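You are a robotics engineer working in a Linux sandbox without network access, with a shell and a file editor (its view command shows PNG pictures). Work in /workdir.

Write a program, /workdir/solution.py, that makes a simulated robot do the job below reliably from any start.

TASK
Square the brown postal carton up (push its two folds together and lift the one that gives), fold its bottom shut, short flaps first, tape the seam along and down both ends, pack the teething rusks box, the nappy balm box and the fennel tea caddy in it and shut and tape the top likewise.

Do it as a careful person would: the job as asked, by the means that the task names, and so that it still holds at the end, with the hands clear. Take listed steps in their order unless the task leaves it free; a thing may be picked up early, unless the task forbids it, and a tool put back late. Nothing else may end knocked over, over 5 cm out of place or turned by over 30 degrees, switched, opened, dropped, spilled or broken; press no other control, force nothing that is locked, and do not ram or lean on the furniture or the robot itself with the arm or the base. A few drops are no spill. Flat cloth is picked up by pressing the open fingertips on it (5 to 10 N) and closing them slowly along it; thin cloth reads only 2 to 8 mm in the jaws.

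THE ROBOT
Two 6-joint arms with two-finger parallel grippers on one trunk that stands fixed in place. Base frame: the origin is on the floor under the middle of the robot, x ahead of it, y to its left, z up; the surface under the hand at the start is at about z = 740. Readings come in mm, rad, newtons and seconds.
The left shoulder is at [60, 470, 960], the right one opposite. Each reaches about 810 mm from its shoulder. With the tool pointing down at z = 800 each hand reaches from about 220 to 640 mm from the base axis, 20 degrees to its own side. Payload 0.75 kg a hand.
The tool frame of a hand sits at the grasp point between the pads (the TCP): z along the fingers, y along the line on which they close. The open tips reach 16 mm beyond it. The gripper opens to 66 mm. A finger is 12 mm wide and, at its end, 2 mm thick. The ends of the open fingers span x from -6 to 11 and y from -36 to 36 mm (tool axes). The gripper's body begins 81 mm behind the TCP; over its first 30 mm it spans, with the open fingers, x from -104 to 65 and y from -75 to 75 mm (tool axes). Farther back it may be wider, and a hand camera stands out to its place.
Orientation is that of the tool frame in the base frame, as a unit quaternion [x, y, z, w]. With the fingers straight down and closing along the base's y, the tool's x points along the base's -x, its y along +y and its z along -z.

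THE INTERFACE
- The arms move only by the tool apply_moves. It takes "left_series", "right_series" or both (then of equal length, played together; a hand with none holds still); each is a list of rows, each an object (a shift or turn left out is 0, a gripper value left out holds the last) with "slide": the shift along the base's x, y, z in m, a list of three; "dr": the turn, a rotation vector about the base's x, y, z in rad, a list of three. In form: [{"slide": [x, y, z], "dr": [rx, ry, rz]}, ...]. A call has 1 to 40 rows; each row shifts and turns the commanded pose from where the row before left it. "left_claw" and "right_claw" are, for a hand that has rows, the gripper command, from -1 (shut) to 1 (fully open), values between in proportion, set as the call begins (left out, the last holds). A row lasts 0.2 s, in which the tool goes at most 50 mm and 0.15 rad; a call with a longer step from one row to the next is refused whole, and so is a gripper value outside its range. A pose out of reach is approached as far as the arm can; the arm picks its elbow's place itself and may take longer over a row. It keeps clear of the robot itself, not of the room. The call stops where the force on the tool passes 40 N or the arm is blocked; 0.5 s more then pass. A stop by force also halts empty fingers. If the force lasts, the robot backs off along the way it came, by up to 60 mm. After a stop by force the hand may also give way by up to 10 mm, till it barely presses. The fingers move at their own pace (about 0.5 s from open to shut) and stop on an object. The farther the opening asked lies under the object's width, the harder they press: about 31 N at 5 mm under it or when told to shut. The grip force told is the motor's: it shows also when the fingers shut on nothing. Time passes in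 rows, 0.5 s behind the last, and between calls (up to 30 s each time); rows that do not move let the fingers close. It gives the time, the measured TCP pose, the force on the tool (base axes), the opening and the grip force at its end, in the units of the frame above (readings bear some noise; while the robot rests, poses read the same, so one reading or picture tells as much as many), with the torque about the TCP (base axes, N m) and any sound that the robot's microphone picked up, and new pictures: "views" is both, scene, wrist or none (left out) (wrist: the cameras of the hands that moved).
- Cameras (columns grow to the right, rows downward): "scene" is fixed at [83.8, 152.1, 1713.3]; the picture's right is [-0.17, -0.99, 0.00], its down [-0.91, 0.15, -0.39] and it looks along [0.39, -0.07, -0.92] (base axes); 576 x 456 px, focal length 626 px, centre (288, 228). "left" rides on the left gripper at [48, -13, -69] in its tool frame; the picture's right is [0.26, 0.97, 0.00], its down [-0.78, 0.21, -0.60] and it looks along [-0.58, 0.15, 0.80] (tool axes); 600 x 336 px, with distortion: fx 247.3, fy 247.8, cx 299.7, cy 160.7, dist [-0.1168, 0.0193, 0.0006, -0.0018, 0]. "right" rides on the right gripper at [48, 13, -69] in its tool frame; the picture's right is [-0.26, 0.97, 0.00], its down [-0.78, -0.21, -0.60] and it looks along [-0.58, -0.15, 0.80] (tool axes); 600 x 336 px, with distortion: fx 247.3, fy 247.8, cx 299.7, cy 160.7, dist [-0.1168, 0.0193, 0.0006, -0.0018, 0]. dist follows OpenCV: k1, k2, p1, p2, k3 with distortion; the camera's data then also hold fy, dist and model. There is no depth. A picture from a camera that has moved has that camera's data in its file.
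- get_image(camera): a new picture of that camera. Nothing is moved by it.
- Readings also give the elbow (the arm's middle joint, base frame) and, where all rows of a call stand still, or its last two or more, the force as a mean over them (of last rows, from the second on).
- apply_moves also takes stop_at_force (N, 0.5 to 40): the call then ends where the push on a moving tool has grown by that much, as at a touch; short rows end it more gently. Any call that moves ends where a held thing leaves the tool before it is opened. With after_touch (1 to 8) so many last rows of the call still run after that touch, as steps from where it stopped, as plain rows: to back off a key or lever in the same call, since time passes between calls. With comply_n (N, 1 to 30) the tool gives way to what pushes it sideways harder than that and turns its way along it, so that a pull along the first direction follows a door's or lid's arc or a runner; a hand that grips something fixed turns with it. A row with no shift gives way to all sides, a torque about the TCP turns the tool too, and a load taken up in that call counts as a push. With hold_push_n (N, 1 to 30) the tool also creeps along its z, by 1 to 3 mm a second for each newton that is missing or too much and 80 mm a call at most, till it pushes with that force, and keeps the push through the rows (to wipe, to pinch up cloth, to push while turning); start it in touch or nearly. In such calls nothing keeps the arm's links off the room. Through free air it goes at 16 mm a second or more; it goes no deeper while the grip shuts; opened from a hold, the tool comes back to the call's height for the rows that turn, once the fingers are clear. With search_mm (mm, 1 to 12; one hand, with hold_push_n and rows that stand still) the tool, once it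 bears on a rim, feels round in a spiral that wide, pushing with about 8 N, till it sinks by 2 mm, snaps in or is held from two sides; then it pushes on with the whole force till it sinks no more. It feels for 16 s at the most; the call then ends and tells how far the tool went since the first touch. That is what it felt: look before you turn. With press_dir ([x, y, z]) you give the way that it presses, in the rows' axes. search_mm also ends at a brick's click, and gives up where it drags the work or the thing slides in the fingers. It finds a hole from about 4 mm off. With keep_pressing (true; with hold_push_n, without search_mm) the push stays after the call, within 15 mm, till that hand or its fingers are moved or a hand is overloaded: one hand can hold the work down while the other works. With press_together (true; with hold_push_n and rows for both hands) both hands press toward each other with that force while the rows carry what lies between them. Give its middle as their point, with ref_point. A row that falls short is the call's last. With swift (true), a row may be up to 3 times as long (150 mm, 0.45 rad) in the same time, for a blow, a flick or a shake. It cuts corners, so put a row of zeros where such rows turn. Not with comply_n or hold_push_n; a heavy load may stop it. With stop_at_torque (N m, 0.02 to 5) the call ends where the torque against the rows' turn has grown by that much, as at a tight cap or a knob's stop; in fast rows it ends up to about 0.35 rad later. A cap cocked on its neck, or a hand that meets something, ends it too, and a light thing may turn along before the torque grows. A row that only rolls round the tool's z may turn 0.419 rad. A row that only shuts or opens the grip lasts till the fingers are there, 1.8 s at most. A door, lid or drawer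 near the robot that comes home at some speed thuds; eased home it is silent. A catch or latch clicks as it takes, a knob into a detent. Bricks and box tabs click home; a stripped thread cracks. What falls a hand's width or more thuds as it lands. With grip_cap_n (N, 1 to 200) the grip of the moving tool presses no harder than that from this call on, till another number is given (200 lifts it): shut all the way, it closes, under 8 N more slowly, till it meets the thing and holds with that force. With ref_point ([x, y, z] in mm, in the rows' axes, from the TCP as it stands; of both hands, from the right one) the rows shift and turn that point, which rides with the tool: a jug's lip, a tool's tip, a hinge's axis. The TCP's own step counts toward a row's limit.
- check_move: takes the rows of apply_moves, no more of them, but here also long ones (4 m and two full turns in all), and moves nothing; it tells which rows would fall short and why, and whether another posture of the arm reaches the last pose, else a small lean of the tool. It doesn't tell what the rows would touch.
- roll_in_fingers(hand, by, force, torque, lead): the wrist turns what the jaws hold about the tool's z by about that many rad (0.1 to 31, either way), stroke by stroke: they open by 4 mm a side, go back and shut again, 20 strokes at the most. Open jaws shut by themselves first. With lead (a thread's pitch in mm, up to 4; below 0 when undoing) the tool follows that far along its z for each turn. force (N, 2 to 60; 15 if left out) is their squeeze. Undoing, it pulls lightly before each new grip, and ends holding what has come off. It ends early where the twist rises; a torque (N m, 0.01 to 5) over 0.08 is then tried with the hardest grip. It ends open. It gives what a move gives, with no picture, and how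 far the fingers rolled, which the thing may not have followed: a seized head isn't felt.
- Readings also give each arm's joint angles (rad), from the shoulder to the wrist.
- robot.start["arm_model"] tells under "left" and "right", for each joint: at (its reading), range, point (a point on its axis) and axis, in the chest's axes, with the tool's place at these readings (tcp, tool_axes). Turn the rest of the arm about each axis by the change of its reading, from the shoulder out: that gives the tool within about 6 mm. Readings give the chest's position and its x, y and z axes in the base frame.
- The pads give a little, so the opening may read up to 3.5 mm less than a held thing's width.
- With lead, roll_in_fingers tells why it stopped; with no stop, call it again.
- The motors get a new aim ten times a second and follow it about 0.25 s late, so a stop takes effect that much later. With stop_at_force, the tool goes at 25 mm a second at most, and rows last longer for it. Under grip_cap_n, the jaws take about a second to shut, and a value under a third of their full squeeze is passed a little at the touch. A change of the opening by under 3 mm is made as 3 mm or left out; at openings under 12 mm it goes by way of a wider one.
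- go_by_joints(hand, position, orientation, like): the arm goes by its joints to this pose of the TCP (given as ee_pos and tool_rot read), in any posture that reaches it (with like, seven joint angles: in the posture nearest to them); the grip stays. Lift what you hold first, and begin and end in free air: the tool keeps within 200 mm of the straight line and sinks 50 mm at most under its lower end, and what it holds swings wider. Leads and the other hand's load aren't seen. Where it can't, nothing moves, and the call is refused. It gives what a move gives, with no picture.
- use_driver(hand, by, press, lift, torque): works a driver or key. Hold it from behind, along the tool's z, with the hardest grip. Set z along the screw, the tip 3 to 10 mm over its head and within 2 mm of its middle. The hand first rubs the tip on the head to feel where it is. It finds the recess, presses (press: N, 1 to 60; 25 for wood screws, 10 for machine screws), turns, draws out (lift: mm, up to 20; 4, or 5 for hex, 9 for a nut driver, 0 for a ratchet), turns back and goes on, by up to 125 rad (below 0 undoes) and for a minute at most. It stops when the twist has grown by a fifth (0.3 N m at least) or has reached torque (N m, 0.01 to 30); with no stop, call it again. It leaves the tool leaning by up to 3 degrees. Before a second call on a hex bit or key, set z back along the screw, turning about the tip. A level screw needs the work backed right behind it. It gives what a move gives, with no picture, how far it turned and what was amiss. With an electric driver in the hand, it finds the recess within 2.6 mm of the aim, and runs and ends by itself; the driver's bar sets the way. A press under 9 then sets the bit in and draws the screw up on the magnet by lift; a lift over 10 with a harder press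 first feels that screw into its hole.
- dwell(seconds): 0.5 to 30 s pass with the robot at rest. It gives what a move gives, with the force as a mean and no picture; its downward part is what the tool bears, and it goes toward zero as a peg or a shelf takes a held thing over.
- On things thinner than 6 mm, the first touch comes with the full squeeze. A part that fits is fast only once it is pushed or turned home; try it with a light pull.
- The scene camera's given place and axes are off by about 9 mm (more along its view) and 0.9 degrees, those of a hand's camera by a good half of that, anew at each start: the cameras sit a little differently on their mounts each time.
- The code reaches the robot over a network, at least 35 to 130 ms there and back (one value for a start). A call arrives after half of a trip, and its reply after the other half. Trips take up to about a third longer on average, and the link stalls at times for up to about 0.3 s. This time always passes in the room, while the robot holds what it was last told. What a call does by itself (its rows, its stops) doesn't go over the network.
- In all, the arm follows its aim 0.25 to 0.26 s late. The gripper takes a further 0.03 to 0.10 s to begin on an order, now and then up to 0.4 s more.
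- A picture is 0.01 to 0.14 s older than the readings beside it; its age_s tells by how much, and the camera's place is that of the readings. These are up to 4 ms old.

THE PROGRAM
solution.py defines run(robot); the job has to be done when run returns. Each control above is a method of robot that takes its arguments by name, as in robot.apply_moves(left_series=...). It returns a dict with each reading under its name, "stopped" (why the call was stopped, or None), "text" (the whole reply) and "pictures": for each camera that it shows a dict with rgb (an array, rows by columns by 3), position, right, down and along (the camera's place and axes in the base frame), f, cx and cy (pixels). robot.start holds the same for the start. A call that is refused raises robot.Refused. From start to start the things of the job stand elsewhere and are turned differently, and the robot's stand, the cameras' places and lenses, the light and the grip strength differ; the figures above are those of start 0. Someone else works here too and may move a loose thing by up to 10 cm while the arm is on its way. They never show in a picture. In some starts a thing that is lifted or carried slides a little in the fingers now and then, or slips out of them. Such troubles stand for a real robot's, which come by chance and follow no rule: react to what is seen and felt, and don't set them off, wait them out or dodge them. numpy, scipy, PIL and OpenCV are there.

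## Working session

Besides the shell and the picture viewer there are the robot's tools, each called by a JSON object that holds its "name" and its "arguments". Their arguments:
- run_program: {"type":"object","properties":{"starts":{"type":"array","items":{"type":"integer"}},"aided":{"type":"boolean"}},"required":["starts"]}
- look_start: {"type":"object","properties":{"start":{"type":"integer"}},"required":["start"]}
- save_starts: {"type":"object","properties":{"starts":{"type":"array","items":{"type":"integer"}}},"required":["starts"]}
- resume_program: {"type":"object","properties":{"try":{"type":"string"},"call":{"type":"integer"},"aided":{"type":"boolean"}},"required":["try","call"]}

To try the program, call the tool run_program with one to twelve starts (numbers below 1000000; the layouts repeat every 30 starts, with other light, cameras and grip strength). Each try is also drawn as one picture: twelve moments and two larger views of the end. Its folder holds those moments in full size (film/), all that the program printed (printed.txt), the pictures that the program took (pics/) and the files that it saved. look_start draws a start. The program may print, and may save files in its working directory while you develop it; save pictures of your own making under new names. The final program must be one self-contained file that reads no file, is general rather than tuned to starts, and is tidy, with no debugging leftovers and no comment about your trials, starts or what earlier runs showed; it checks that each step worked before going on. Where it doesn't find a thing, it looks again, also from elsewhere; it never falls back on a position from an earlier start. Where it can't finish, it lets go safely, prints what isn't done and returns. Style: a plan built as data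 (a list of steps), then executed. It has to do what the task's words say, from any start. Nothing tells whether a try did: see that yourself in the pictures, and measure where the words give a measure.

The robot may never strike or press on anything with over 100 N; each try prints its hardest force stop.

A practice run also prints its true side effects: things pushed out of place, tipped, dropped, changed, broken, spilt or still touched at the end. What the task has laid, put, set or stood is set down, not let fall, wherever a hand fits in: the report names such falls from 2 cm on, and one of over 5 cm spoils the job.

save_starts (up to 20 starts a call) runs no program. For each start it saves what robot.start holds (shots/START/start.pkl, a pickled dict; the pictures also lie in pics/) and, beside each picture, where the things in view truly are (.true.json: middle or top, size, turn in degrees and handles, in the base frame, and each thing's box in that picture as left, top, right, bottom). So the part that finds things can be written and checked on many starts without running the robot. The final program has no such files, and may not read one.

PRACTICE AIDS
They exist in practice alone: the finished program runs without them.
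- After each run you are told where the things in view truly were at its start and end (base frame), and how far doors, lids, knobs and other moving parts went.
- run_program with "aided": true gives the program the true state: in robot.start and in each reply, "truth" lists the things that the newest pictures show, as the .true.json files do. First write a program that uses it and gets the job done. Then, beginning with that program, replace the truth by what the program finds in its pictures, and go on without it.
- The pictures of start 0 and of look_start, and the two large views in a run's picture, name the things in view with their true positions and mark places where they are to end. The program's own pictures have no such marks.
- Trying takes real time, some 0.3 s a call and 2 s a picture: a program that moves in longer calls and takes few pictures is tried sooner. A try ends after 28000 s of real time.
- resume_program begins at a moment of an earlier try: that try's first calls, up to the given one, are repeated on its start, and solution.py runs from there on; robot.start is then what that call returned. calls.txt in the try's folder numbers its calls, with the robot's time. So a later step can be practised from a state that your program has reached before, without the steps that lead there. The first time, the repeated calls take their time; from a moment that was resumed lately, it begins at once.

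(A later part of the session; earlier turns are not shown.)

{"name": "run_program", "arguments": {"starts": [121,133,134,135,136,137,138,139,146,147], "aided": true}}

```text
start 121: the program ran to its end; ended at 1095 s after 581 calls; force stops 0; side effects: none; picture: runs/105_start121/film.png
truly, at the start (base frame, mm): brown postal carton middle [381.0, 5.0, 742.0], turned -86.0 degrees; teething rusks box middle [516.0, 367.0, 779.0], turned -68.0 degrees; brown postal carton inside top [337.0, 2.0, 828.0], turned -86.0 degrees; nappy balm box middle [354.0, 302.0, 761.0], turned -64.0 degrees; fennel tea caddy middle [436.0, 334.0, 780.0], turned -68.0 degrees; brown postal carton left bottom flap middle [289.0, 34.0, 749.0], turned to 0.0 degrees (shut 90.0, open 0.0); brown postal carton front bottom flap middle [288.0, -1.0, 742.0], turned to 0.0 degrees (shut 90.0, open 0.0); brown postal carton left wall middle [379.0, 40.0, 749.0], turned to 2.0 degrees (shut 90.0, open 0.0); brown postal carton back bottom flap middle [300.0, -171.0, 752.0], turned to 0.0 degrees (shut 90.0, open 0.0); brown postal carton back wall middle [393.0, -164.0, 752.0], turned to 178.0 degrees (shut 90.0, open 0.0); cream goods tray middle [437.0, 335.0, 747.0], turned -68.0 degrees; brown postal carton left top flap middle [468.0, 47.0, 749.0], turned to 0.0 degrees (shut 90.0, open 0.0); brown postal carton front top flap middle [475.0, 12.0, 742.0], turned to 0.0 degrees (shut 90.0, open 0.0); brown postal carton back top flap middle [487.0, -158.0, 752.0], turned to 0.0 degrees (shut 90.0, open 0.0)
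truly, at the end (base frame, mm): brown postal carton middle [361.0, 18.0, 792.0], turned 13.0 degrees; red tape gun middle [473.0, -393.0, 769.0], turned 27.0 degrees; cream goods tray middle [437.0, 335.0, 747.0], turned -68.0 degrees; brown postal carton back wall middle [407.0, -150.0, 792.0], turned to 92.0 degrees (shut 90.0, open 0.0); brown postal carton back top flap middle [397.0, -108.0, 843.0], turned to 89.9 degrees (shut 90.0, open 0.0); brown postal carton left top flap middle [307.0, -82.0, 839.0], turned to 90.0 degrees (shut 90.0, open 0.0); brown postal carton left wall middle [265.0, -94.0, 792.0], turned to 88.0 degrees (shut 90.0, open 0.0); brown postal carton front top flap middle [371.0, -24.0, 843.0], turned to 90.3 degrees (shut 90.0, open 0.0); brown postal carton right top flap middle [461.0, -49.0, 834.0], turned to 96.2 degrees (shut 90.0, open 0.0); brown postal carton right wall middle [503.0, -38.0, 792.0], turned to 88.0 degrees (shut 90.0, open 0.0)
truly, parts that move: brown postal carton left bottom flap turns from 90 (shut) to 0 (open) degrees: 0 at the start, 0 to 157 on the way, 89.8 at the end; brown postal carton front bottom flap turns from 90 (shut) to 0 (open) degrees: 0 at the start, -32.1 to 90.5 on the way, 90.1 at the end; brown postal carton left wall turns from 90 (shut) to 0 (open) degrees: 2 at the start, 2 to 135 on the way, 88 at the end; brown postal carton back bottom flap turns from 90 (shut) to 0 (open) degrees: 0 at the start, -33.4 to 90.4 on the way, 90.1 at the end; brown postal carton back wall turns from 90 (shut) to 0 (open) degrees: 178 at the start, 45 to 178 on the way, 92 at the end; brown postal carton left top flap turns from 90 (shut) to 0 (open) degrees: 0 at the start, 0 to 92.7 on the way,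 90 at the end; brown postal carton front top flap turns from 90 (shut) to 0 (open) degrees: 0 at the start, -50.7 to 90.3 on the way, 90.3 at the end; brown postal carton back top flap turns from 90 (shut) to 0 (open) degrees: 0 at the start, -51.5 to 90.4 on the way, 89.9 at the end
The carton is packed and taped.

start 133: the program ran to its end; ended at 1085 s after 585 calls; force stops 0; side effects: none; picture: runs/105_start133/film.png
truly, at the start (base frame, mm): teething rusks box middle [510.0, 250.0, 779.0], turned -99.0 degrees; brown postal carton inside top [309.0, -3.0, 828.0], turned -85.0 degrees; nappy balm box middle [337.0, 277.0, 761.0], turned -95.0 degrees; fennel tea caddy middle [424.0, 264.0, 780.0], turned -99.0 degrees; brown postal carton left wall middle [350.0, 36.0, 749.0], turned to 2.0 degrees (shut 90.0, open 0.0); brown postal carton back wall middle [368.0, -169.0, 752.0], turned to 178.0 degrees (shut 90.0, open 0.0); brown postal carton front bottom flap middle [260.0, -8.0, 742.0], turned to 0.0 degrees (shut 90.0, open 0.0); brown postal carton left bottom flap middle [261.0, 28.0, 749.0], turned to 0.0 degrees (shut 90.0, open 0.0); brown postal carton back bottom flap middle [275.0, -177.0, 752.0], turned to 0.0 degrees (shut 90.0, open 0.0); brown postal carton front top flap middle [447.0, 9.0, 742.0], turned to 0.0 degrees (shut 90.0, open 0.0); brown postal carton left top flap middle [440.0, 44.0, 749.0], turned to 0.0 degrees (shut 90.0, open 0.0); brown postal carton back top flap middle [462.0, -160.0, 752.0], turned to 0.0 degrees (shut 90.0, open 0.0); cream goods tray middle [426.0, 263.0, 747.0], turned -99.0 degrees; red tape gun middle [358.0, -369.0, 769.0], turned 15.0 degrees
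truly, at the end (base frame, mm): brown postal carton middle [363.0, 17.0, 792.0], turned 13.0 degrees; red tape gun middle [367.0, -366.0, 769.0], turned 14.0 degrees; cream goods tray middle [426.0, 263.0, 747.0], turned -99.0 degrees; brown postal carton back wall middle [408.0, -151.0, 792.0], turned to 92.2 degrees (shut 90.0, open 0.0); brown postal carton back top flap middle [399.0, -109.0, 843.0], turned to 89.9 degrees (shut 90.0, open 0.0); brown postal carton left top flap middle [309.0, -83.0, 839.0], turned to 90.0 degrees (shut 90.0, open 0.0); brown postal carton left wall middle [267.0, -94.0, 792.0], turned to 87.8 degrees (shut 90.0, open 0.0); brown postal carton front top flap middle [373.0, -25.0, 843.0], turned to 90.3 degrees (shut 90.0, open 0.0); brown postal carton right top flap middle [463.0, -51.0, 834.0], turned to 96.2 degrees (shut 90.0, open 0.0); brown postal carton right wall middle [505.0, -40.0, 792.0], turned to 87.8 degrees (shut 90.0, open 0.0)
truly, parts that move: brown postal carton left wall turns from 90 (shut) to 0 (open) degrees: 2 at the start, 2 to 130.4 on the way, 87.8 at the end; brown postal carton back wall turns from 90 (shut) to 0 (open) degrees: 178 at the start, 49.6 to 178 on the way, 92.2 at the end; brown postal carton front bottom flap turns from 90 (shut) to 0 (open) degrees: 0 at the start, -33 to 90.4 on the way, 90.1 at the end; brown postal carton left bottom flap turns from 90 (shut) to 0 (open) degrees: 0 at the start, 0 to 157.4 on the way, 89.8 at the end; brown postal carton back bottom flap turns from 90 (shut) to 0 (open) degrees: 0 at the start, -33.2 to 90.4 on the way, 90.1 at the end; brown postal carton front top flap turns from 90 (shut) to 0 (open) degrees: 0 at the start, -52.9 to 90.3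 on the way, 90.3 at the end; brown postal carton left top flap turns from 90 (shut) to 0 (open) degrees: 0 at the start, 0 to 93.4 on the way, 90 at the end; brown postal carton back top flap turns from 90 (shut) to 0 (open) degrees: 0 at the start, -52.1 to 90.4 on the way, 89.9 at the end
The carton is packed and taped.

start 134: the program ran to its end; ended at 1074 s after 578 calls; force stops 0; side effects: none; picture: runs/105_start134/film.png
truly, at the start (base frame, mm): brown postal carton middle [383.0, 43.0, 742.0], turned -88.0 degrees; teething rusks box middle [513.0, 339.0, 779.0], turned -89.0 degrees; brown postal carton inside top [338.0, 42.0, 828.0], turned -88.0 degrees; nappy balm box middle [338.0, 336.0, 761.0], turned -85.0 degrees; fennel tea caddy middle [426.0, 337.0, 780.0], turned -89.0 degrees; brown postal carton left bottom flap middle [292.0, 76.0, 749.0], turned to 0.0 degrees (shut 90.0, open 0.0); brown postal carton front bottom flap middle [289.0, 40.0, 742.0], turned to 0.0 degrees (shut 90.0, open 0.0); brown postal carton left wall middle [381.0, 79.0, 749.0], turned to 2.0 degrees (shut 90.0, open 0.0); brown postal carton back bottom flap middle [294.0, -129.0, 752.0], turned to 0.0 degrees (shut 90.0, open 0.0); brown postal carton back wall middle [388.0, -126.0, 752.0], turned to 178.0 degrees (shut 90.0, open 0.0); brown postal carton left top flap middle [471.0, 81.0, 749.0], turned to 0.0 degrees (shut 90.0, open 0.0); brown postal carton front top flap middle [476.0, 46.0, 742.0], turned to 0.0 degrees (shut 90.0, open 0.0); cream goods tray middle [428.0, 337.0, 747.0], turned -89.0 degrees; brown postal carton back top flap middle [482.0, -123.0, 752.0], turned to 0.0 degrees (shut 90.0, open 0.0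)
truly, at the end (base frame, mm): brown postal carton middle [360.0, 21.0, 792.0], turned 13.0 degrees; red tape gun middle [452.0, -371.0, 769.0], turned 12.0 degrees; cream goods tray middle [428.0, 337.0, 747.0], turned -89.0 degrees; brown postal carton back wall middle [405.0, -147.0, 792.0], turned to 92.2 degrees (shut 90.0, open 0.0); brown postal carton back top flap middle [395.0, -105.0, 843.0], turned to 90.0 degrees (shut 90.0, open 0.0); brown postal carton left top flap middle [306.0, -79.0, 839.0], turned to 90.0 degrees (shut 90.0, open 0.0); brown postal carton left wall middle [264.0, -90.0, 792.0], turned to 87.8 degrees (shut 90.0, open 0.0); brown postal carton front top flap middle [370.0, -21.0, 843.0], turned to 90.3 degrees (shut 90.0, open 0.0); brown postal carton right top flap middle [460.0, -47.0, 835.0], turned to 95.6 degrees (shut 90.0, open 0.0); brown postal carton right wall middle [501.0, -36.0, 792.0], turned to 87.8 degrees (shut 90.0, open 0.0)
truly, parts that move: brown postal carton left bottom flap turns from 90 (shut) to 0 (open) degrees: 0 at the start, -1.2 to 157.2 on the way, 89.8 at the end; brown postal carton front bottom flap turns from 90 (shut) to 0 (open) degrees: 0 at the start, -32 to 90.5 on the way, 90.1 at the end; brown postal carton left wall turns from 90 (shut) to 0 (open) degrees: 2 at the start, 2 to 135 on the way, 87.8 at the end; brown postal carton back bottom flap turns from 90 (shut) to 0 (open) degrees: 0 at the start, -32 to 90.4 on the way, 90.1 at the end; brown postal carton back wall turns from 90 (shut) to 0 (open) degrees: 178 at the start, 45 to 178 on the way, 92.2 at the end; brown postal carton left top flap turns from 90 (shut) to 0 (open) degrees: 0 at the start, 0 to 91.5 on the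 way, 90 at the end; brown postal carton front top flap turns from 90 (shut) to 0 (open) degrees: 0 at the start, -51.2 to 90.3 on the way, 90.3 at the end; brown postal carton back top flap turns from 90 (shut) to 0 (open) degrees: 0 at the start, -51.5 to 90.3 on the way, 90 at the end
The carton is packed and taped.

start 135: the program ran to its end; ended at 824 s after 446 calls; force stops 0; side effects: none; picture: runs/105_start135/film.png
truly, at the start (base frame, mm): brown postal carton middle [384.0, 46.0, 742.0], turned -107.0 degrees; teething rusks box middle [507.0, 283.0, 779.0], turned -93.0 degrees; brown postal carton inside top [341.0, 59.0, 828.0], turned -107.0 degrees; nappy balm box middle [332.0, 292.0, 761.0], turned -89.0 degrees; fennel tea caddy middle [420.0, 287.0, 780.0], turned -93.0 degrees; brown postal carton back wall middle [334.0, -116.0, 752.0], turned to 178.0 degrees (shut 90.0, open 0.0); brown postal carton back bottom flap middle [244.0, -89.0, 752.0], turned to 0.0 degrees (shut 90.0, open 0.0); brown postal carton back top flap middle [423.0, -144.0, 752.0], turned to 0.0 degrees (shut 90.0, open 0.0); brown postal carton left wall middle [394.0, 79.0, 749.0], turned to 2.0 degrees (shut 90.0, open 0.0); cream goods tray middle [422.0, 287.0, 747.0], turned -93.0 degrees; brown postal carton front bottom flap middle [294.0, 73.0, 742.0], turned to 0.0 degrees (shut 90.0, open 0.0); brown postal carton front top flap middle [473.0, 18.0, 742.0], turned to 0.0 degrees (shut 90.0, open 0.0); brown postal carton left bottom flap middle [308.0, 106.0, 749.0], turned to 0.0 degrees (shut 90.0, open 0.0); brown postal carton left top flap middle [480.0, 53.0, 749.0], turned to 0.0 degrees (shut 90.0, open 0.0);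 red tape gun middle [403.0, -384.0, 769.0], turned 1.0 degrees; postal carton leaflet middle [762.0, -12.0, 873.0], turned -100.0 degrees
truly, at the end (base frame, mm): brown postal carton middle [375.0, 13.0, 876.0], turned -169.0 degrees; teething rusks box middle [507.0, 283.0, 779.0], turned -93.0 degrees; brown postal carton inside top [392.0, -73.0, 921.0], turned -169.0 degrees; nappy balm box middle [332.0, 292.0, 761.0], turned -89.0 degrees; fennel tea caddy middle [420.0, 287.0, 780.0], turned -93.0 degrees; brown postal carton back bottom flap middle [397.0, -116.0, 927.0], turned to 90.5 degrees (shut 90.0, open 0.0); brown postal carton back wall middle [405.0, -159.0, 876.0], turned to 91.2 degrees (shut 90.0, open 0.0); brown postal carton right bottom flap middle [313.0, -89.0, 919.0], turned to 96.0 degrees (shut 90.0, open 0.0); brown postal carton front bottom flap middle [384.0, -30.0, 927.0], turned to 90.5 degrees (shut 90.0, open 0.0); brown postal carton right wall middle [270.0, -96.0, 876.0], turned to 88.8 degrees (shut 90.0, open 0.0); brown postal carton left bottom flap middle [467.0, -57.0, 919.0], turned to 96.0 degrees (shut 90.0, open 0.0); brown postal carton back top flap middle [405.0, -157.0, 783.0], turned to 1.5 degrees (shut 90.0, open 0.0); brown postal carton front top flap middle [375.0, 13.0, 783.0], turned to -1.2 degrees (shut 90.0, open 0.0); brown postal carton left wall middle [510.0, -50.0, 876.0], turned to 88.8 degrees (shut 90.0, open 0.0); cream goods tray middle [422.0, 287.0, 747.0], turned -93.0 degrees; brown postal carton right top flap middle [270.0, -96.0, 787.0], turned to 0.0 degrees (shut 90.0, open 0.0)
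truly, parts that move: brown postal carton back wall turns from 90 (shut) to 0 (open) degrees: 178 at the start, 45 to 178 on the way, 91.2 at the end; brown postal carton back bottom flap turns from 90 (shut) to 0 (open) degrees: 0 at the start, -32.6 to 90.5 on the way, 90.5 at the end; brown postal carton back top flap turns from 90 (shut) to 0 (open) degrees: 0 at the start, -0.6 to 2.2 on the way, 1.5 at the end; brown postal carton left wall turns from 90 (shut) to 0 (open) degrees: 2 at the start, 2 to 135 on the way, 88.8 at the end; brown postal carton front bottom flap turns from 90 (shut) to 0 (open) degrees: 0 at the start, -31.3 to 90.6 on the way, 90.5 at the end; brown postal carton front top flap turns from 90 (shut) to 0 (open) degrees: 0 at the start, -2.1 to 2.5 on the way, -1.2 at the end; brown postal carton left bottom flap turns from 90 (shut) to 0 (open) degrees: 0 at the start, -1.2 to 157.1 on the way, 96 at the end; brown postal carton left top flap turns from 90 (shut) to 0 (open) degrees: 0 at the start, 0 to 0 on the way, -0 at the end
Trying to tape the bottom: stopped in row 16 (right hand): the held thing left the tool; the commanded pose is now the measured one.
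Trying to tape the bottom: the tape gun isn't to be seen.
Trying to tape the bottom: the tape gun isn't to be seen.
Trying to tape the bottom: the right hand can't reach [ 654. -140.  896.].
Not done: tape the bottom; tip the carton over; set it on its bottom; pack the teething rusks box; pack the nappy balm box; pack the fennel tea caddy; turn the carton for its short flaps; fold the short top flaps; turn the seam toward the gun; fold the long top flaps; hold the top shut; tape the top; see that the tape gun is in its place; take the hands away

start 136: the program ran to its end; ended at 1086 s after 577 calls; force stops 0; side effects: none; picture: runs/105_start136/film.png
truly, at the start (base frame, mm): brown postal carton middle [427.0, 43.0, 742.0], turned -76.0 degrees; teething rusks box middle [517.0, 290.0, 779.0], turned -96.0 degrees; brown postal carton inside top [384.0, 33.0, 828.0], turned -76.0 degrees; nappy balm box middle [343.0, 308.0, 761.0], turned -92.0 degrees; fennel tea caddy middle [430.0, 299.0, 780.0], turned -96.0 degrees; brown postal carton front bottom flap middle [336.0, 21.0, 742.0], turned to 0.0 degrees (shut 90.0, open 0.0); brown postal carton left bottom flap middle [331.0, 56.0, 749.0], turned to 0.0 degrees (shut 90.0, open 0.0); brown postal carton back bottom flap middle [377.0, -144.0, 752.0], turned to 0.0 degrees (shut 90.0, open 0.0); cream goods tray middle [432.0, 299.0, 747.0], turned -96.0 degrees; brown postal carton left wall middle [418.0, 78.0, 749.0], turned to 2.0 degrees (shut 90.0, open 0.0); brown postal carton back wall middle [468.0, -121.0, 752.0], turned to 178.0 degrees (shut 90.0, open 0.0); brown postal carton left top flap middle [506.0, 99.0, 749.0], turned to 0.0 degrees (shut 90.0,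 open 0.0); brown postal carton front top flap middle [518.0, 66.0, 742.0], turned to 0.0 degrees (shut 90.0, open 0.0); brown postal carton back top flap middle [559.0, -99.0, 752.0], turned to 0.0 degrees (shut 90.0, open 0.0)
truly, at the end (base frame, mm): brown postal carton middle [364.0, 21.0, 792.0], turned 13.0 degrees; cream goods tray middle [432.0, 299.0, 747.0], turned -96.0 degrees; brown postal carton back wall middle [408.0, -147.0, 792.0], turned to 92.0 degrees (shut 90.0, open 0.0); brown postal carton back top flap middle [399.0, -105.0, 843.0], turned to 89.9 degrees (shut 90.0, open 0.0); brown postal carton left top flap middle [309.0, -79.0, 839.0], turned to 90.0 degrees (shut 90.0, open 0.0); red tape gun middle [539.0, -355.0, 769.0], turned 14.0 degrees; brown postal carton left wall middle [268.0, -90.0, 792.0], turned to 88.0 degrees (shut 90.0, open 0.0); brown postal carton front top flap middle [374.0, -21.0, 843.0], turned to 90.3 degrees (shut 90.0, open 0.0); brown postal carton right top flap middle [464.0, -47.0, 834.0], turned to 96.3 degrees (shut 90.0, open 0.0); brown postal carton right wall middle [505.0, -36.0, 792.0], turned to 88.0 degrees (shut 90.0, open 0.0)
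truly, parts that move: brown postal carton front bottom flap turns from 90 (shut) to 0 (open) degrees: 0 at the start, -31.8 to 90.4 on the way, 90 at the end; brown postal carton left bottom flap turns from 90 (shut) to 0 (open) degrees: 0 at the start, -0.3 to 156.3 on the way, 89.8 at the end; brown postal carton back bottom flap turns from 90 (shut) to 0 (open) degrees: 0 at the start, -32.4 to 90.5 on the way, 90.1 at the end; brown postal carton left wall turns from 90 (shut) to 0 (open) degrees: 2 at the start, 2 to 131.7 on the way, 88 at the end; brown postal carton back wall turns from 90 (shut) to 0 (open) degrees: 178 at the start, 48.3 to 178 on the way, 92 at the end; brown postal carton left top flap turns from 90 (shut) to 0 (open) degrees: 0 at the start, -0.8 to 92.5 on the way, 90 at the end; brown postal carton front top flap turns from 90 (shut) to 0 (open) degrees: 0 at the start, -53 to 90.3 on the way, 90.3 at the end; brown postal carton back top flap turns from 90 (shut) to 0 (open) degrees: 0 at the start, -50.8 to 90.4 on the way, 89.9 at the end
The carton is packed and taped.

start 137: the program ran to its end; ended at 1080 s after 577 calls; force stops 0; side effects: none; picture: runs/105_start137/film.png
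truly, at the start (base frame, mm): brown postal carton middle [399.0, 21.0, 742.0], turned -79.0 degrees; teething rusks box middle [460.0, 330.0, 779.0], turned -74.0 degrees; brown postal carton inside top [355.0, 12.0, 828.0], turned -79.0 degrees; nappy balm box middle [292.0, 281.0, 761.0], turned -70.0 degrees; fennel tea caddy middle [376.0, 306.0, 780.0], turned -74.0 degrees; brown postal carton front bottom flap middle [307.0, 3.0, 742.0], turned to 0.0 degrees (shut 90.0, open 0.0); brown postal carton left bottom flap middle [304.0, 38.0, 749.0], turned to 0.0 degrees (shut 90.0, open 0.0); brown postal carton back bottom flap middle [339.0, -164.0, 752.0], turned to 0.0 degrees (shut 90.0, open 0.0); brown postal carton left wall middle [392.0, 55.0, 749.0], turned to 2.0 degrees (shut 90.0, open 0.0); brown postal carton back wall middle [431.0, -146.0, 752.0], turned to 178.0 degrees (shut 90.0, open 0.0); brown postal carton front top flap middle [491.0, 39.0, 742.0], turned to 0.0 degrees (shut 90.0, open 0.0); brown postal carton left top flap middle [480.0, 73.0, 749.0], turned to 0.0 degrees (shut 90.0, open 0.0); brown postal carton back top flap middle [523.0, -128.0, 752.0], turned to 0.0 degrees (shut 90.0, open 0.0); cream goods tray middle [378.0, 306.0, 747.0], turned -74.0 degrees; red tape gun middle [505.0, -390.0, 769.0], turned 6.0 degrees
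truly, at the end (base frame, mm): brown postal carton middle [366.0, 15.0, 792.0], turned 13.0 degrees; cream goods tray middle [378.0, 306.0, 747.0], turned -74.0 degrees; brown postal carton back top flap middle [397.0, -112.0, 843.0], turned to 90.0 degrees (shut 90.0, open 0.0); brown postal carton back wall middle [407.0, -154.0, 792.0], turned to 90.5 degrees (shut 90.0, open 0.0); brown postal carton left top flap middle [310.0, -87.0, 839.0], turned to 90.0 degrees (shut 90.0, open 0.0); red tape gun middle [514.0, -389.0, 769.0], turned 5.0 degrees; brown postal carton left wall middle [268.0, -97.0, 792.0], turned to 89.5 degrees (shut 90.0, open 0.0); brown postal carton front top flap middle [376.0, -27.0, 843.0], turned to 90.3 degrees (shut 90.0, open 0.0); brown postal carton right top flap middle [463.0, -52.0, 836.0], turned to 94.6 degrees (shut 90.0, open 0.0); brown postal carton right wall middle [505.0, -41.0, 792.0], turned to 89.5 degrees (shut 90.0, open 0.0)
truly, parts that move: brown postal carton front bottom flap turns from 90 (shut) to 0 (open) degrees: 0 at the start, -33.6 to 90.9 on the way, 90 at the end; brown postal carton left bottom flap turns from 90 (shut) to 0 (open) degrees: 0 at the start, 0 to 156.4 on the way, 89.8 at the end; brown postal carton back bottom flap turns from 90 (shut) to 0 (open) degrees: 0 at the start, -33.6 to 90.9 on the way, 90 at the end; brown postal carton left wall turns from 90 (shut) to 0 (open) degrees: 2 at the start, 2 to 134.3 on the way, 89.5 at the end; brown postal carton back wall turns from 90 (shut) to 0 (open) degrees: 178 at the start, 45.7 to 178 on the way, 90.5 at the end; brown postal carton front top flap turns from 90 (shut) to 0 (open) degrees: 0 at the start, -50.5 to 90.3 on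 the way, 90.3 at the end; brown postal carton left top flap turns from 90 (shut) to 0 (open) degrees: 0 at the start, 0 to 94.6 on the way, 90 at the end; brown postal carton back top flap turns from 90 (shut) to 0 (open) degrees: 0 at the start, -51.9 to 90.3 on the way, 90 at the end
The carton is packed and taped.

start 138: the program ran to its end; ended at 1136 s after 590 calls; force stops 0; side effects: none; picture: runs/105_start138/film.png
truly, at the start (base frame, mm): brown postal carton middle [456.0, 5.0, 742.0], turned -94.0 degrees; teething rusks box middle [562.0, 277.0, 779.0], turned -87.0 degrees; brown postal carton inside top [412.0, 9.0, 828.0], turned -94.0 degrees; nappy balm box middle [388.0, 269.0, 761.0], turned -83.0 degrees; fennel tea caddy middle [476.0, 273.0, 780.0], turned -87.0 degrees; brown postal carton front bottom flap middle [363.0, 13.0, 742.0], turned to 0.0 degrees (shut 90.0, open 0.0); brown postal carton left bottom flap middle [370.0, 48.0, 749.0], turned to 0.0 degrees (shut 90.0, open 0.0); brown postal carton back bottom flap middle [350.0, -157.0, 752.0], turned to 0.0 degrees (shut 90.0, open 0.0); brown postal carton left wall middle [459.0, 40.0, 749.0], turned to 2.0 degrees (shut 90.0, open 0.0); brown postal carton back wall middle [443.0, -164.0, 752.0], turned to 178.0 degrees (shut 90.0, open 0.0); brown postal carton left top flap middle [549.0, 33.0, 749.0], turned to 0.0 degrees (shut 90.0, open 0.0); brown postal carton front top flap middle [550.0, -2.0, 742.0], turned to 0.0 degrees (shut 90.0, open 0.0); cream goods tray middle [478.0, 273.0, 747.0], turned -87.0 degrees; brown postal carton back top flap middle [537.0, -171.0, 752.0], turned to 0.0 degrees (shut 90.0, open 0.0); red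 tape gun middle [406.0, -402.0, 769.0], turned 35.0 degrees
truly, at the end (base frame, mm): brown postal carton middle [369.0, 15.0, 792.0], turned 13.0 degrees; red tape gun middle [413.0, -394.0, 769.0], turned 36.0 degrees; cream goods tray middle [478.0, 273.0, 747.0], turned -87.0 degrees; brown postal carton back wall middle [414.0, -152.0, 792.0], turned to 92.3 degrees (shut 90.0, open 0.0); brown postal carton back top flap middle [405.0, -110.0, 843.0], turned to 89.9 degrees (shut 90.0, open 0.0); brown postal carton left top flap middle [315.0, -84.0, 839.0], turned to 90.0 degrees (shut 90.0, open 0.0); brown postal carton left wall middle [273.0, -96.0, 792.0], turned to 87.7 degrees (shut 90.0, open 0.0); brown postal carton front top flap middle [379.0, -27.0, 843.0], turned to 90.3 degrees (shut 90.0, open 0.0); brown postal carton right top flap middle [469.0, -52.0, 835.0], turned to 94.9 degrees (shut 90.0, open 0.0); brown postal carton right wall middle [511.0, -41.0, 792.0], turned to 87.7 degrees (shut 90.0, open 0.0)
truly, parts that move: brown postal carton front bottom flap turns from 90 (shut) to 0 (open) degrees: 0 at the start, -33 to 90.4 on the way, 90.1 at the end; brown postal carton left bottom flap turns from 90 (shut) to 0 (open) degrees: 0 at the start, -0.8 to 156.5 on the way, 89.8 at the end; brown postal carton back bottom flap turns from 90 (shut) to 0 (open) degrees: 0 at the start, -32.7 to 90.5 on the way, 90 at the end; brown postal carton left wall turns from 90 (shut) to 0 (open) degrees: 2 at the start, 2 to 131 on the way, 87.7 at the end; brown postal carton back wall turns from 90 (shut) to 0 (open) degrees: 178 at the start, 49 to 178 on the way, 92.3 at the end; brown postal carton left top flap turns from 90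 (shut) to 0 (open) degrees: 0 at the start, -0.3 to 94.2 on the way, 90 at the end; brown postal carton front top flap turns from 90 (shut) to 0 (open) degrees: 0 at the start, -51.6 to 90.3 on the way, 90.3 at the end; brown postal carton back top flap turns from 90 (shut) to 0 (open) degrees: 0 at the start, -51.2 to 90.4 on the way, 89.9 at the end
The carton is packed and taped.

start 139: the program ran to its end; ended at 1109 s after 594 calls; force stops 0; side effects: none; picture: runs/105_start139/film.png
truly, at the start (base frame, mm): brown postal carton middle [368.0, 42.0, 742.0], turned -70.0 degrees; teething rusks box middle [489.0, 304.0, 779.0], turned -82.0 degrees; brown postal carton inside top [326.0, 27.0, 828.0], turned -70.0 degrees; nappy balm box middle [316.0, 279.0, 761.0], turned -78.0 degrees; fennel tea caddy middle [403.0, 291.0, 780.0], turned -82.0 degrees; brown postal carton left bottom flap middle [272.0, 45.0, 749.0], turned to 0.0 degrees (shut 90.0, open 0.0); brown postal carton front bottom flap middle [280.0, 10.0, 742.0], turned to 0.0 degrees (shut 90.0, open 0.0); cream goods tray middle [405.0, 292.0, 747.0], turned -82.0 degrees; brown postal carton left wall middle [357.0, 75.0, 749.0], turned to 2.0 degrees (shut 90.0, open 0.0); brown postal carton back bottom flap middle [337.0, -150.0, 752.0], turned to 0.0 degrees (shut 90.0, open 0.0); brown postal carton back wall middle [425.0, -118.0, 752.0], turned to 178.0 degrees (shut 90.0, open 0.0); brown postal carton left top flap middle [441.0, 105.0, 749.0], turned to 0.0 degrees (shut 90.0, open 0.0); brown postal carton front top flap middle [457.0, 73.0, 742.0], turned to 0.0 degrees (shut 90.0, open 0.0); brown postal carton back top flap middle [514.0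, -87.0, 752.0], turned to 0.0 degrees (shut 90.0, open 0.0)
truly, at the end (base frame, mm): brown postal carton middle [355.0, 16.0, 792.0], turned 13.0 degrees; cream goods tray middle [405.0, 292.0, 747.0], turned -82.0 degrees; brown postal carton back wall middle [400.0, -152.0, 792.0], turned to 92.3 degrees (shut 90.0, open 0.0); brown postal carton back top flap middle [390.0, -110.0, 843.0], turned to 90.0 degrees (shut 90.0, open 0.0); brown postal carton left top flap middle [300.0, -84.0, 839.0], turned to 90.0 degrees (shut 90.0, open 0.0); red tape gun middle [518.0, -357.0, 769.0], turned -16.0 degrees; brown postal carton left wall middle [259.0, -95.0, 792.0], turned to 87.7 degrees (shut 90.0, open 0.0); brown postal carton front top flap middle [365.0, -26.0, 843.0], turned to 90.3 degrees (shut 90.0, open 0.0); brown postal carton right top flap middle [455.0, -52.0, 835.0], turned to 95.8 degrees (shut 90.0, open 0.0); brown postal carton right wall middle [496.0, -41.0, 792.0], turned to 87.7 degrees (shut 90.0, open 0.0)
truly, parts that move: brown postal carton left bottom flap turns from 90 (shut) to 0 (open) degrees: 0 at the start, -0.5 to 158.7 on the way, 89.8 at the end; brown postal carton front bottom flap turns from 90 (shut) to 0 (open) degrees: 0 at the start, -31.9 to 90.5 on the way, 90 at the end; brown postal carton left wall turns from 90 (shut) to 0 (open) degrees: 2 at the start, 2 to 131.3 on the way, 87.7 at the end; brown postal carton back bottom flap turns from 90 (shut) to 0 (open) degrees: 0 at the start, -31.9 to 90.4 on the way, 90 at the end; brown postal carton back wall turns from 90 (shut) to 0 (open) degrees: 178 at the start, 48.7 to 178 on the way, 92.3 at the end; brown postal carton left top flap turns from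 90 (shut) to 0 (open) degrees: 0 at the start, -0.7 to 91.7 on the way, 90 at the end; brown postal carton front top flap turns from 90 (shut) to 0 (open) degrees: 0 at the start, -51 to 90.3 on the way, 90.3 at the end; brown postal carton back top flap turns from 90 (shut) to 0 (open) degrees: 0 at the start, -51.6 to 90.4 on the way, 90 at the end
The carton is packed and taped.

start 146: the program ran to its end; ended at 1115 s after 582 calls; force stops 0; side effects: none; picture: runs/105_start146/film.png
truly, at the start (base frame, mm): brown postal carton middle [410.0, 45.0, 742.0], turned -90.0 degrees; teething rusks box middle [520.0, 290.0, 779.0], turned -90.0 degrees; brown postal carton inside top [365.0, 45.0, 828.0], turned -90.0 degrees; nappy balm box middle [345.0, 290.0, 761.0], turned -86.0 degrees; fennel tea caddy middle [433.0, 290.0, 780.0], turned -90.0 degrees; brown postal carton front bottom flap middle [316.0, 45.0, 742.0], turned to 0.0 degrees (shut 90.0, open 0.0); brown postal carton left bottom flap middle [320.0, 80.0, 749.0], turned to 0.0 degrees (shut 90.0, open 0.0); brown postal carton back bottom flap middle [316.0, -125.0, 752.0], turned to 0.0 degrees (shut 90.0, open 0.0); brown postal carton left wall middle [410.0, 80.0, 749.0], turned to 2.0 degrees (shut 90.0, open 0.0); brown postal carton back wall middle [410.0, -125.0, 752.0], turned to 178.0 degrees (shut 90.0, open 0.0); cream goods tray middle [435.0, 290.0, 747.0], turned -90.0 degrees; brown postal carton left top flap middle [500.0, 80.0, 749.0], turned to 0.0 degrees (shut 90.0, open 0.0); brown postal carton front top flap middle [504.0, 45.0, 742.0], turned to 0.0 degrees (shut 90.0, open 0.0); brown postal carton back top flap middle [504.0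, -125.0, 752.0], turned to 0.0 degrees (shut 90.0, open 0.0)
truly, at the end (base frame, mm): brown postal carton middle [363.0, 21.0, 792.0], turned 14.0 degrees; red tape gun middle [440.0, -381.0, 769.0], turned 9.0 degrees; cream goods tray middle [435.0, 290.0, 747.0], turned -90.0 degrees; brown postal carton back wall middle [411.0, -146.0, 792.0], turned to 92.3 degrees (shut 90.0, open 0.0); brown postal carton back top flap middle [400.0, -104.0, 843.0], turned to 89.9 degrees (shut 90.0, open 0.0); brown postal carton left top flap middle [310.0, -80.0, 839.0], turned to 90.0 degrees (shut 90.0, open 0.0); brown postal carton left wall middle [269.0, -91.0, 792.0], turned to 87.7 degrees (shut 90.0, open 0.0); brown postal carton front top flap middle [374.0, -21.0, 843.0], turned to 90.3 degrees (shut 90.0, open 0.0); brown postal carton right top flap middle [464.0, -46.0, 835.0], turned to 95.0 degrees (shut 90.0, open 0.0); brown postal carton right wall middle [505.0, -34.0, 792.0], turned to 87.7 degrees (shut 90.0, open 0.0)
truly, parts that move: brown postal carton front bottom flap turns from 90 (shut) to 0 (open) degrees: 0 at the start, -32.1 to 90.4 on the way, 90.1 at the end; brown postal carton left bottom flap turns from 90 (shut) to 0 (open) degrees: 0 at the start, 0 to 158.4 on the way, 89.8 at the end; brown postal carton back bottom flap turns from 90 (shut) to 0 (open) degrees: 0 at the start, -33.2 to 90.4 on the way, 90.1 at the end; brown postal carton left wall turns from 90 (shut) to 0 (open) degrees: 2 at the start, 2 to 135 on the way, 87.7 at the end; brown postal carton back wall turns from 90 (shut) to 0 (open) degrees: 178 at the start, 45 to 178 on the way, 92.3 at the end; brown postal carton left top flap turns from 90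 (shut) to 0 (open) degrees: 0 at the start, 0 to 95.7 on the way, 90 at the end; brown postal carton front top flap turns from 90 (shut) to 0 (open) degrees: 0 at the start, -49.7 to 90.3 on the way, 90.3 at the end; brown postal carton back top flap turns from 90 (shut) to 0 (open) degrees: 0 at the start, -51 to 90.4 on the way, 89.9 at the end
The carton is packed and taped.

start 147: the program ran to its end; ended at 917 s after 489 calls; force stops 0; side effects: parcel balm was dropped, not set down; picture: runs/105_start147/film.png
truly, at the start (base frame, mm): brown postal carton middle [410.0, 45.0, 742.0], turned -90.0 degrees; teething rusks box middle [520.0, 290.0, 779.0], turned -90.0 degrees; brown postal carton inside top [365.0, 45.0, 828.0], turned -90.0 degrees; nappy balm box middle [345.0, 290.0, 761.0], turned -86.0 degrees; fennel tea caddy middle [433.0, 290.0, 780.0], turned -90.0 degrees; brown postal carton front bottom flap middle [316.0, 45.0, 742.0], turned to 0.0 degrees (shut 90.0, open 0.0); brown postal carton left bottom flap middle [320.0, 80.0, 749.0], turned to 0.0 degrees (shut 90.0, open 0.0); brown postal carton back bottom flap middle [316.0, -125.0, 752.0], turned to 0.0 degrees (shut 90.0, open 0.0); brown postal carton left wall middle [410.0, 80.0, 749.0], turned to 2.0 degrees (shut 90.0, open 0.0); brown postal carton back wall middle [410.0, -125.0, 752.0], turned to 178.0 degrees (shut 90.0, open 0.0); cream goods tray middle [435.0, 290.0, 747.0], turned -90.0 degrees; brown postal carton left top flap middle [500.0, 80.0, 749.0], turned to 0.0 degrees (shut 90.0, open 0.0); brown postal carton front top flap middle [504.0, 45.0, 742.0], turned to 0.0 degrees (shut 90.0, open 0.0); brown postal carton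 back top flap middle [504.0, -125.0, 752.0], turned to 0.0 degrees (shut 90.0, open 0.0)
truly, at the end (base frame, mm): brown postal carton middle [379.0, 137.0, 792.0], turned -1.0 degrees; teething rusks box middle [284.0, 38.0, 782.0], turned -89.0 degrees; brown postal carton inside top [378.0, 50.0, 748.0], turned -1.0 degrees; nappy balm box middle [369.0, 284.0, 764.0], turned -89.0 degrees; fennel tea caddy middle [448.0, 288.0, 780.0], turned -95.0 degrees; brown postal carton front top flap middle [380.0, 154.0, 882.0], turned to -24.0 degrees (shut 90.0, open 0.0); brown postal carton left top flap middle [258.0, 52.0, 882.0], turned to -1.0 degrees (shut 90.0, open 0.0); brown postal carton right top flap middle [502.0, 48.0, 882.0], turned to 0.0 degrees (shut 90.0, open 0.0); brown postal carton back top flap middle [381.0, -55.0, 882.0], turned to -24.5 degrees (shut 90.0, open 0.0); brown postal carton left wall middle [259.0, 52.0, 792.0], turned to 88.1 degrees (shut 90.0, open 0.0); red tape gun middle [441.0, -384.0, 769.0], turned 10.0 degrees; brown postal carton front bottom flap middle [379.0, 93.0, 742.0], turned to 90.3 degrees (shut 90.0, open 0.0); brown postal carton right wall middle [502.0, 48.0, 792.0], turned to 88.1 degrees (shut 90.0, open 0.0); cream goods tray middle [435.0, 290.0, 747.0], turned -90.0 degrees; brown postal carton left bottom flap middle [302.0, 52.0, 746.0], turned to 90.0 degrees (shut 90.0, open 0.0); brown postal carton back wall middle [382.0, -37.0, 792.0], turned to 91.9 degrees (shut 90.0, open 0.0)
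truly, parts that move: brown postal carton front bottom flap turns from 90 (shut) to 0 (open) degrees: 0 at the start, -32.5 to 90.5 on the way, 90.3 at the end; brown postal carton left bottom flap turns from 90 (shut) to 0 (open) degrees: 0 at the start, -0.7 to 157.6 on the way, 90 at the end; brown postal carton back bottom flap turns from 90 (shut) to 0 (open) degrees: 0 at the start, -32.7 to 90.5 on the way, 90 at the end; brown postal carton left wall turns from 90 (shut) to 0 (open) degrees: 2 at the start, 2 to 135 on the way, 88.1 at the end; brown postal carton back wall turns from 90 (shut) to 0 (open) degrees: 178 at the start, 45 to 178 on the way, 91.9 at the end; brown postal carton left top flap turns from 90 (shut) to 0 (open) degrees: 0 at the start, -1 to 0 on the way, -1 at the end; brown postal carton front top flap turns from 90 (shut) to 0 (open) degrees: 0 at the start, -51.7 to 2.5 on the way, -24 at the end; brown postal carton back top flap turns from 90 (shut) to 0 (open) degrees: 0 at the start, -51.3 to 1 on the way, -24.5 at the end
Trying to pack the nappy balm box: the nappy balm box isn't in the fingers.
Trying to pack the nappy balm box: the nappy balm box isn't in the fingers.
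Trying to pack the nappy balm box: the nappy balm box isn't in the fingers.
Trying to pack the nappy balm box: the nappy balm box isn't in the fingers.
Not done: pack the nappy balm box; pack the fennel tea caddy; turn the carton for its short flaps; fold the short top flaps; turn the seam toward the gun; fold the long top flaps; hold the top shut; tape the top; see that the tape gun is in its place; take the hands away
```

```bash
cd /workdir; sed -n '/===== 9 tape/,$p' runs/105_start135/log.txt | cut -c1-170 | head -60; echo; sed -n '/===== 13 pack/,$p' runs/105_start147/log.txt | cut -c1-170 | head -60
```

```text
===== 9 tape_seam call 150 t331
153 tape gun [403 -384 1] err [-6.8 -0.7 0.3]
155 tape gun [403 -384 1] err [-7.7 -1.3 0.4]
157 tape gun [403 -384 1] err [-8. -1.3 0.5]
166 T [160 50 56] (0, 0) > [160 -116 52] p57 e [1 2 2] M0.2 w22 D507
170 T [160 40 56] > [154 2 39] p57 e [1 1 2] M0.1 w22 D515
174 T [158 -44 58] > [161 -5 -46] p58 e [-1 2 1] M0.2 w22 D495
178 T [150 -46 58] > [152 -3 -46] p58 e [-1 1 3] M0.2 w22 D485
182 T [135 -46 77] (-3, 0) > [134 -3 -49] p78 e [-1 1 2] M-0.6 w22 D547 rip
186 T [135 -28 77] (-5.5, 0) > [135 -1 -31] p76 e [-1 0 1] M-0.8 w24 D556 rip
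190 T [135 -6 75] (-5.5, 0) > [135 1 -10] p75 e [-1 -3 3] M-0.7 w24 D554 rip
194 T [132 20 66] > [138 3 15] p65 e [-3 -1 6] M0.3 w22 D518
198 T [108 20 66] > [112 1 14] p66 e [-3 -1 6] M0.2 w22 D498
202 T [102 11 66] (-1.5, -8) > [107 3 10] p63 e [-1 -3 2] M-0.6 w23 D493 rip
206 T [78 11 66] (-1.5, -8) > [88 -5 10] p62 e [-2 -2 1] M-0.6 w23 D469 rip
213 T [48 11 66] (-1.5, -8) > [60 -6 10] p62 e [1 -1 2] M-0.6 w23 D443 rip, rip
217 T [18 11 66] (-1.5, -8) > [29 -2 10] p62 e [0 -1 1] M-0.5 w23 D418 rip
221 T [-12 11 66] (-1.5, -8) > [-3 1 9] p62 e [-1 -2 2] M-0.6 w23 D393 rip, rip
225 T [-42 11 66] (-1.5, -8) > [-29 1 9] p62 e [0 -1 0] M-0.6 w23 D368 rip
229 T [-72 11 66] (-1.5, -8) > [-60 -1 9] p62 e [1 -1 2] M-0.6 w23 D345 rip, rip
233 T [-102 11 66] (-1.5, -8) > [-89 -1 10] p61 e [0 -1 3] M-0.5 w23 D322 rip
237 T [-123 11 66] (-1.5, -8) > [-108 0 10] p61 e [-1 -1 4] M-0.6 w23 D308 rip
242 T [-143 8 28] > [-145 -2 4] p28 e [1 -2 2] M0.3 w22 D183
246 T [-142 -11 28] > [-144 3 -14] p28 e [1 -2 2] M0.3 w22 D177
250 T [-135 -11 28] (6, 0) > [-136 -1 -17] p30 e [2 0 5] M0.7 w23 D178 rip
254 T [-135 -24 28] (7.5, -1) > [-136 -5 -40] p32 e [3 -2 4] M0.8 w24 D172 rip
258 T [-135 -31 28] (9.0, -1) > [-135 -6 -51] p33 e [2 -1 4] M1.0 w24 D172 rip
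262 T [-157 6 38] > [-186 4 -19] p48 e [4 3 5] M0.3 w24 D217
263 HEARD snap
266 T [-165 60 45] > [-197 -3 38] p56 e [5 5 4] M0.3 w24 D269 snap
270 T [-100 85 60] (0, 0) > [-135 -202 72] p71 e [1 3 3] M0.1 w24 D343
273 STOP stopped in row 16 (right hand): the held thing left the tool; the commanded pose is now th
TROUBLE stopped in row 16 (right hand): the held thing left the tool; the commanded pose is now the measured one
284 carton 3 inverted [387 -68 11 91 91 90 96 99] err [-9.1 -3.2 -0.4] [0 -1 -1 -4 -7] 3.3s
287 carton 3 inverted [387 -68 11 91 91 90 96 99] err [-9. -2.6 -0.3] [0 -1 -1 -4 -7] 2.7s
290 carton 3 inverted [387 -68 11 91 91 90 96 99] err [-8.9 -2. -0.4] [0 -1 -1 -4 -7] 2.7s
293 carton 3 inverted [387 -68 11 91 91 90 96 99] err [-8.9 -1.6 -0.3] [0 -1 -1 -4 -7] 2.6s
296 carton 3 inverted [387 -68 11 91 91 90 96 99] err [-8.9 -1.3 -0.3] [0 -1 -1 -4 -7] 2.6s
===== 7 fold_bottom_long_flaps call 296 t519
301 carton 3 inverted [387 -68 11 91 91 90 96 99] err [-9.9 -1.2 -0.3] [0 -1 -1 -4 -7] 0.6s
===== 8 hold_shut call 303 t553
314 carton 2 inverted [388 -69 11 91 91 90 96 98] err [-8.7 -1.3 -0.2] [0 -1 0 -4 -6] 1.8s
===== 9 tape_seam call 314 t583
317 tape gun [635 -402 170] UNSEEN
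319 tape gun [635 -402 170] UNSEEN
321 tape gun [635 -402 170] UNSEEN
323 tape gun [635 -402 170] UNSEEN
TROUBLE the tape gun isn't to be seen
334 carton 3 inverted [389 -72 11 91 91 90 96 98] err [-9.5 0.8 -0.3] [0 -1 0 -4 -6] 3.5s
337 carton 3 inverted [389 -72 11 91 91 90 96 98] err [-9.3 1.5 -0.3] [0 -1 0 -4 -6] 2.9s
340 carton 3 inverted [389 -72 11 91 91 90 96 98] err [-9.1 2. -0.3] [0 -1 0 -4 -6] 2.9s
343 carton 3 inverted [389 -72 11 91 91 90 96 98] err [-9. 2.2 -0.3] [0 -1 0 -4 -6] 2.8s
346 carton 3 inverted [389 -72 11 91 91 90 96 98] err [-8.9 2.4 -0.3] [0 -1 0 -4 -6] 2.7s
===== 7 fold_bottom_long_flaps call 346 t615
351 carton 3 inverted [389 -72 11 91 91 90 96 98] err [-9.2 0.1 -0.1] [0 -1 0 -4 -6] 0.6s
===== 8 hold_shut call 353 t649
364 carton 2 inverted [389 -71 11 91 90 90 96 96] err [-8. -0.8 -0.2] [0 0 0 -4 -4] 1.8s
===== 9 tape_seam call 364 t679
367 tape gun [635 -402 170] UNSEEN
369 tape gun [635 -402 170] UNSEEN

===== 13 pack call 333 t649
336 nappy ba [345 290 -86] err [-1.1 0.1 -0.1]
338 nappy ba [345 290 -86] err [-2.2 -1.4 0. ]
340 nappy ba [375 288 -89] err [-12.2 -1.8 0.7]
347 carton 1 upright [381 50 -1 88 -24 -24 -1 0] err [-10.7 -2.6 0.2] [0 1 0 2 -2] 0.3s
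352 carton 1 upright [381 50 -1 88 -24 -24 -1 0] err [-8.5 -2.5 0.2] [0 1 0 1 0] 0.3s
TROUBLE the nappy balm box isn't in the fingers
360 HEARD thud
366 carton 3 upright [381 50 -1 88 -24 -24 -1 0] err [-4.7 0.2 -0. ] [0 1 -1 0 0] 3.8s
369 carton 3 upright [381 50 -1 88 -24 -24 -1 0] err [-3.8 0.7 -0.1] [0 1 -1 0 0] 3.1s
372 carton 3 upright [381 50 -1 88 -24 -24 -1 0] err [-3.7 0.8 -0.1] [0 1 -1 0 0] 3.1s
375 carton 3 upright [381 50 -1 88 -24 -24 -1 0] err [-3.4 1. -0.1] [0 1 -1 0 0] 3.2s
378 carton 3 upright [381 50 -1 88 -24 -24 -1 0] err [-3.3 0.9 -0.1] [0 1 -1 0 0] 3.3s
===== 13 pack call 378 t715
381 nappy ba [364 284 -87] err [2.5 2. -0.8]
384 nappy ba [364 284 -87] err [3.4 2.3 -0.7]
386 nappy ba [364 284 -87] err [-0.7 -1.7 -0.5]
388 nappy ba [364 284 -87] err [-1.1 -3.4 -0.6]
TROUBLE the nappy balm box isn't in the fingers
403 carton 3 upright [381 50 -1 88 -24 -24 -1 0] err [-2.5 1.4 -0.1] [0 1 -1 -1 0] 3.8s
406 carton 3 upright [381 50 -1 88 -24 -24 -1 0] err [-2.4 1.5 -0.1] [0 1 -1 -1 0] 3.4s
409 carton 3 upright [381 50 -1 88 -24 -24 -1 0] err [-2.3 1.6 -0.2] [0 1 -1 -1 0] 3.3s
412 carton 3 upright [381 50 -1 88 -24 -24 -1 0] err [-2.4 1.4 -0.2] [0 1 -1 0 0] 3.1s
415 carton 3 upright [381 50 -1 88 -24 -24 -1 0] err [-2.5 1.5 -0.2] [0 1 -1 0 0] 3.3s
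===== 13 pack call 415 t775
418 nappy ba [365 284 -88] err [3.4 2.3 -0.4]
421 nappy ba [365 284 -88] err [4. 2.2 -0.5]
423 nappy ba [365 284 -88] err [-0.9 -0.9 -0.2]
425 nappy ba [365 284 -88] err [-1.1 -2.9 -0.4]
TROUBLE the nappy balm box isn't in the fingers
440 carton 3 upright [381 50 -1 88 -24 -24 -1 0] err [-1.8 1.4 -0.2] [0 1 -1 -1 0] 3.7s
443 carton 3 upright [381 50 -1 88 -24 -24 -1 0] err [-1.7 1.5 -0.2] [0 1 -1 -1 0] 3.8s
446 carton 3 upright [381 50 -1 88 -24 -24 -1 0] err [-1.7 1.5 -0.2] [0 1 -1 -1 0] 3.7s
449 carton 3 upright [381 50 -1 88 -24 -24 -1 0] err [-1.9 1.7 -0.2] [0 1 -1 -1 0] 3.7s
452 carton 3 upright [381 50 -1 88 -24 -24 -1 0] err [-2. 1.6 -0.2] [0 1 -1 -1 0] 3.9s
===== 13 pack call 452 t836
455 nappy ba [367 284 -88] err [4. 2.3 -0.7]
458 nappy ba [367 284 -88] err [4.5 2.2 -0.7]
460 nappy ba [367 284 -88] err [-0.9 -0.7 -0.6]
462 nappy ba [367 284 -88] err [-1.3 -2.3 -0.9]
TROUBLE the nappy balm box isn't in the fingers
477 carton 3 upright [381 50 -1 88 -24 -24 -1 0] err [-1.2 1.5 -0.2] [0 1 -1 -1 0] 4.6s
480 carton 3 upright [381 50 -1 88 -24 -24 -1 0] err [-1.2 1.4 -0.2] [0 1 -1 -1 0] 3.8s
483 carton 3 upright [381 50 -1 88 -24 -24 -1 0] err [-1.3 1.5 -0.2] [0 1 -1 -1 0] 3.7s
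486 carton 3 upright [381 50 -1 88 -24 -24 -1 0] err [-1.4 1.5 -0.2] [0 1 -1 -1 0] 3.8s
489 carton 3 upright [381 50 -1 88 -24 -24 -1 0] err [-1.5 1.6 -0.2] [0 1 -1 -1 0] 4.0s
===== END
```

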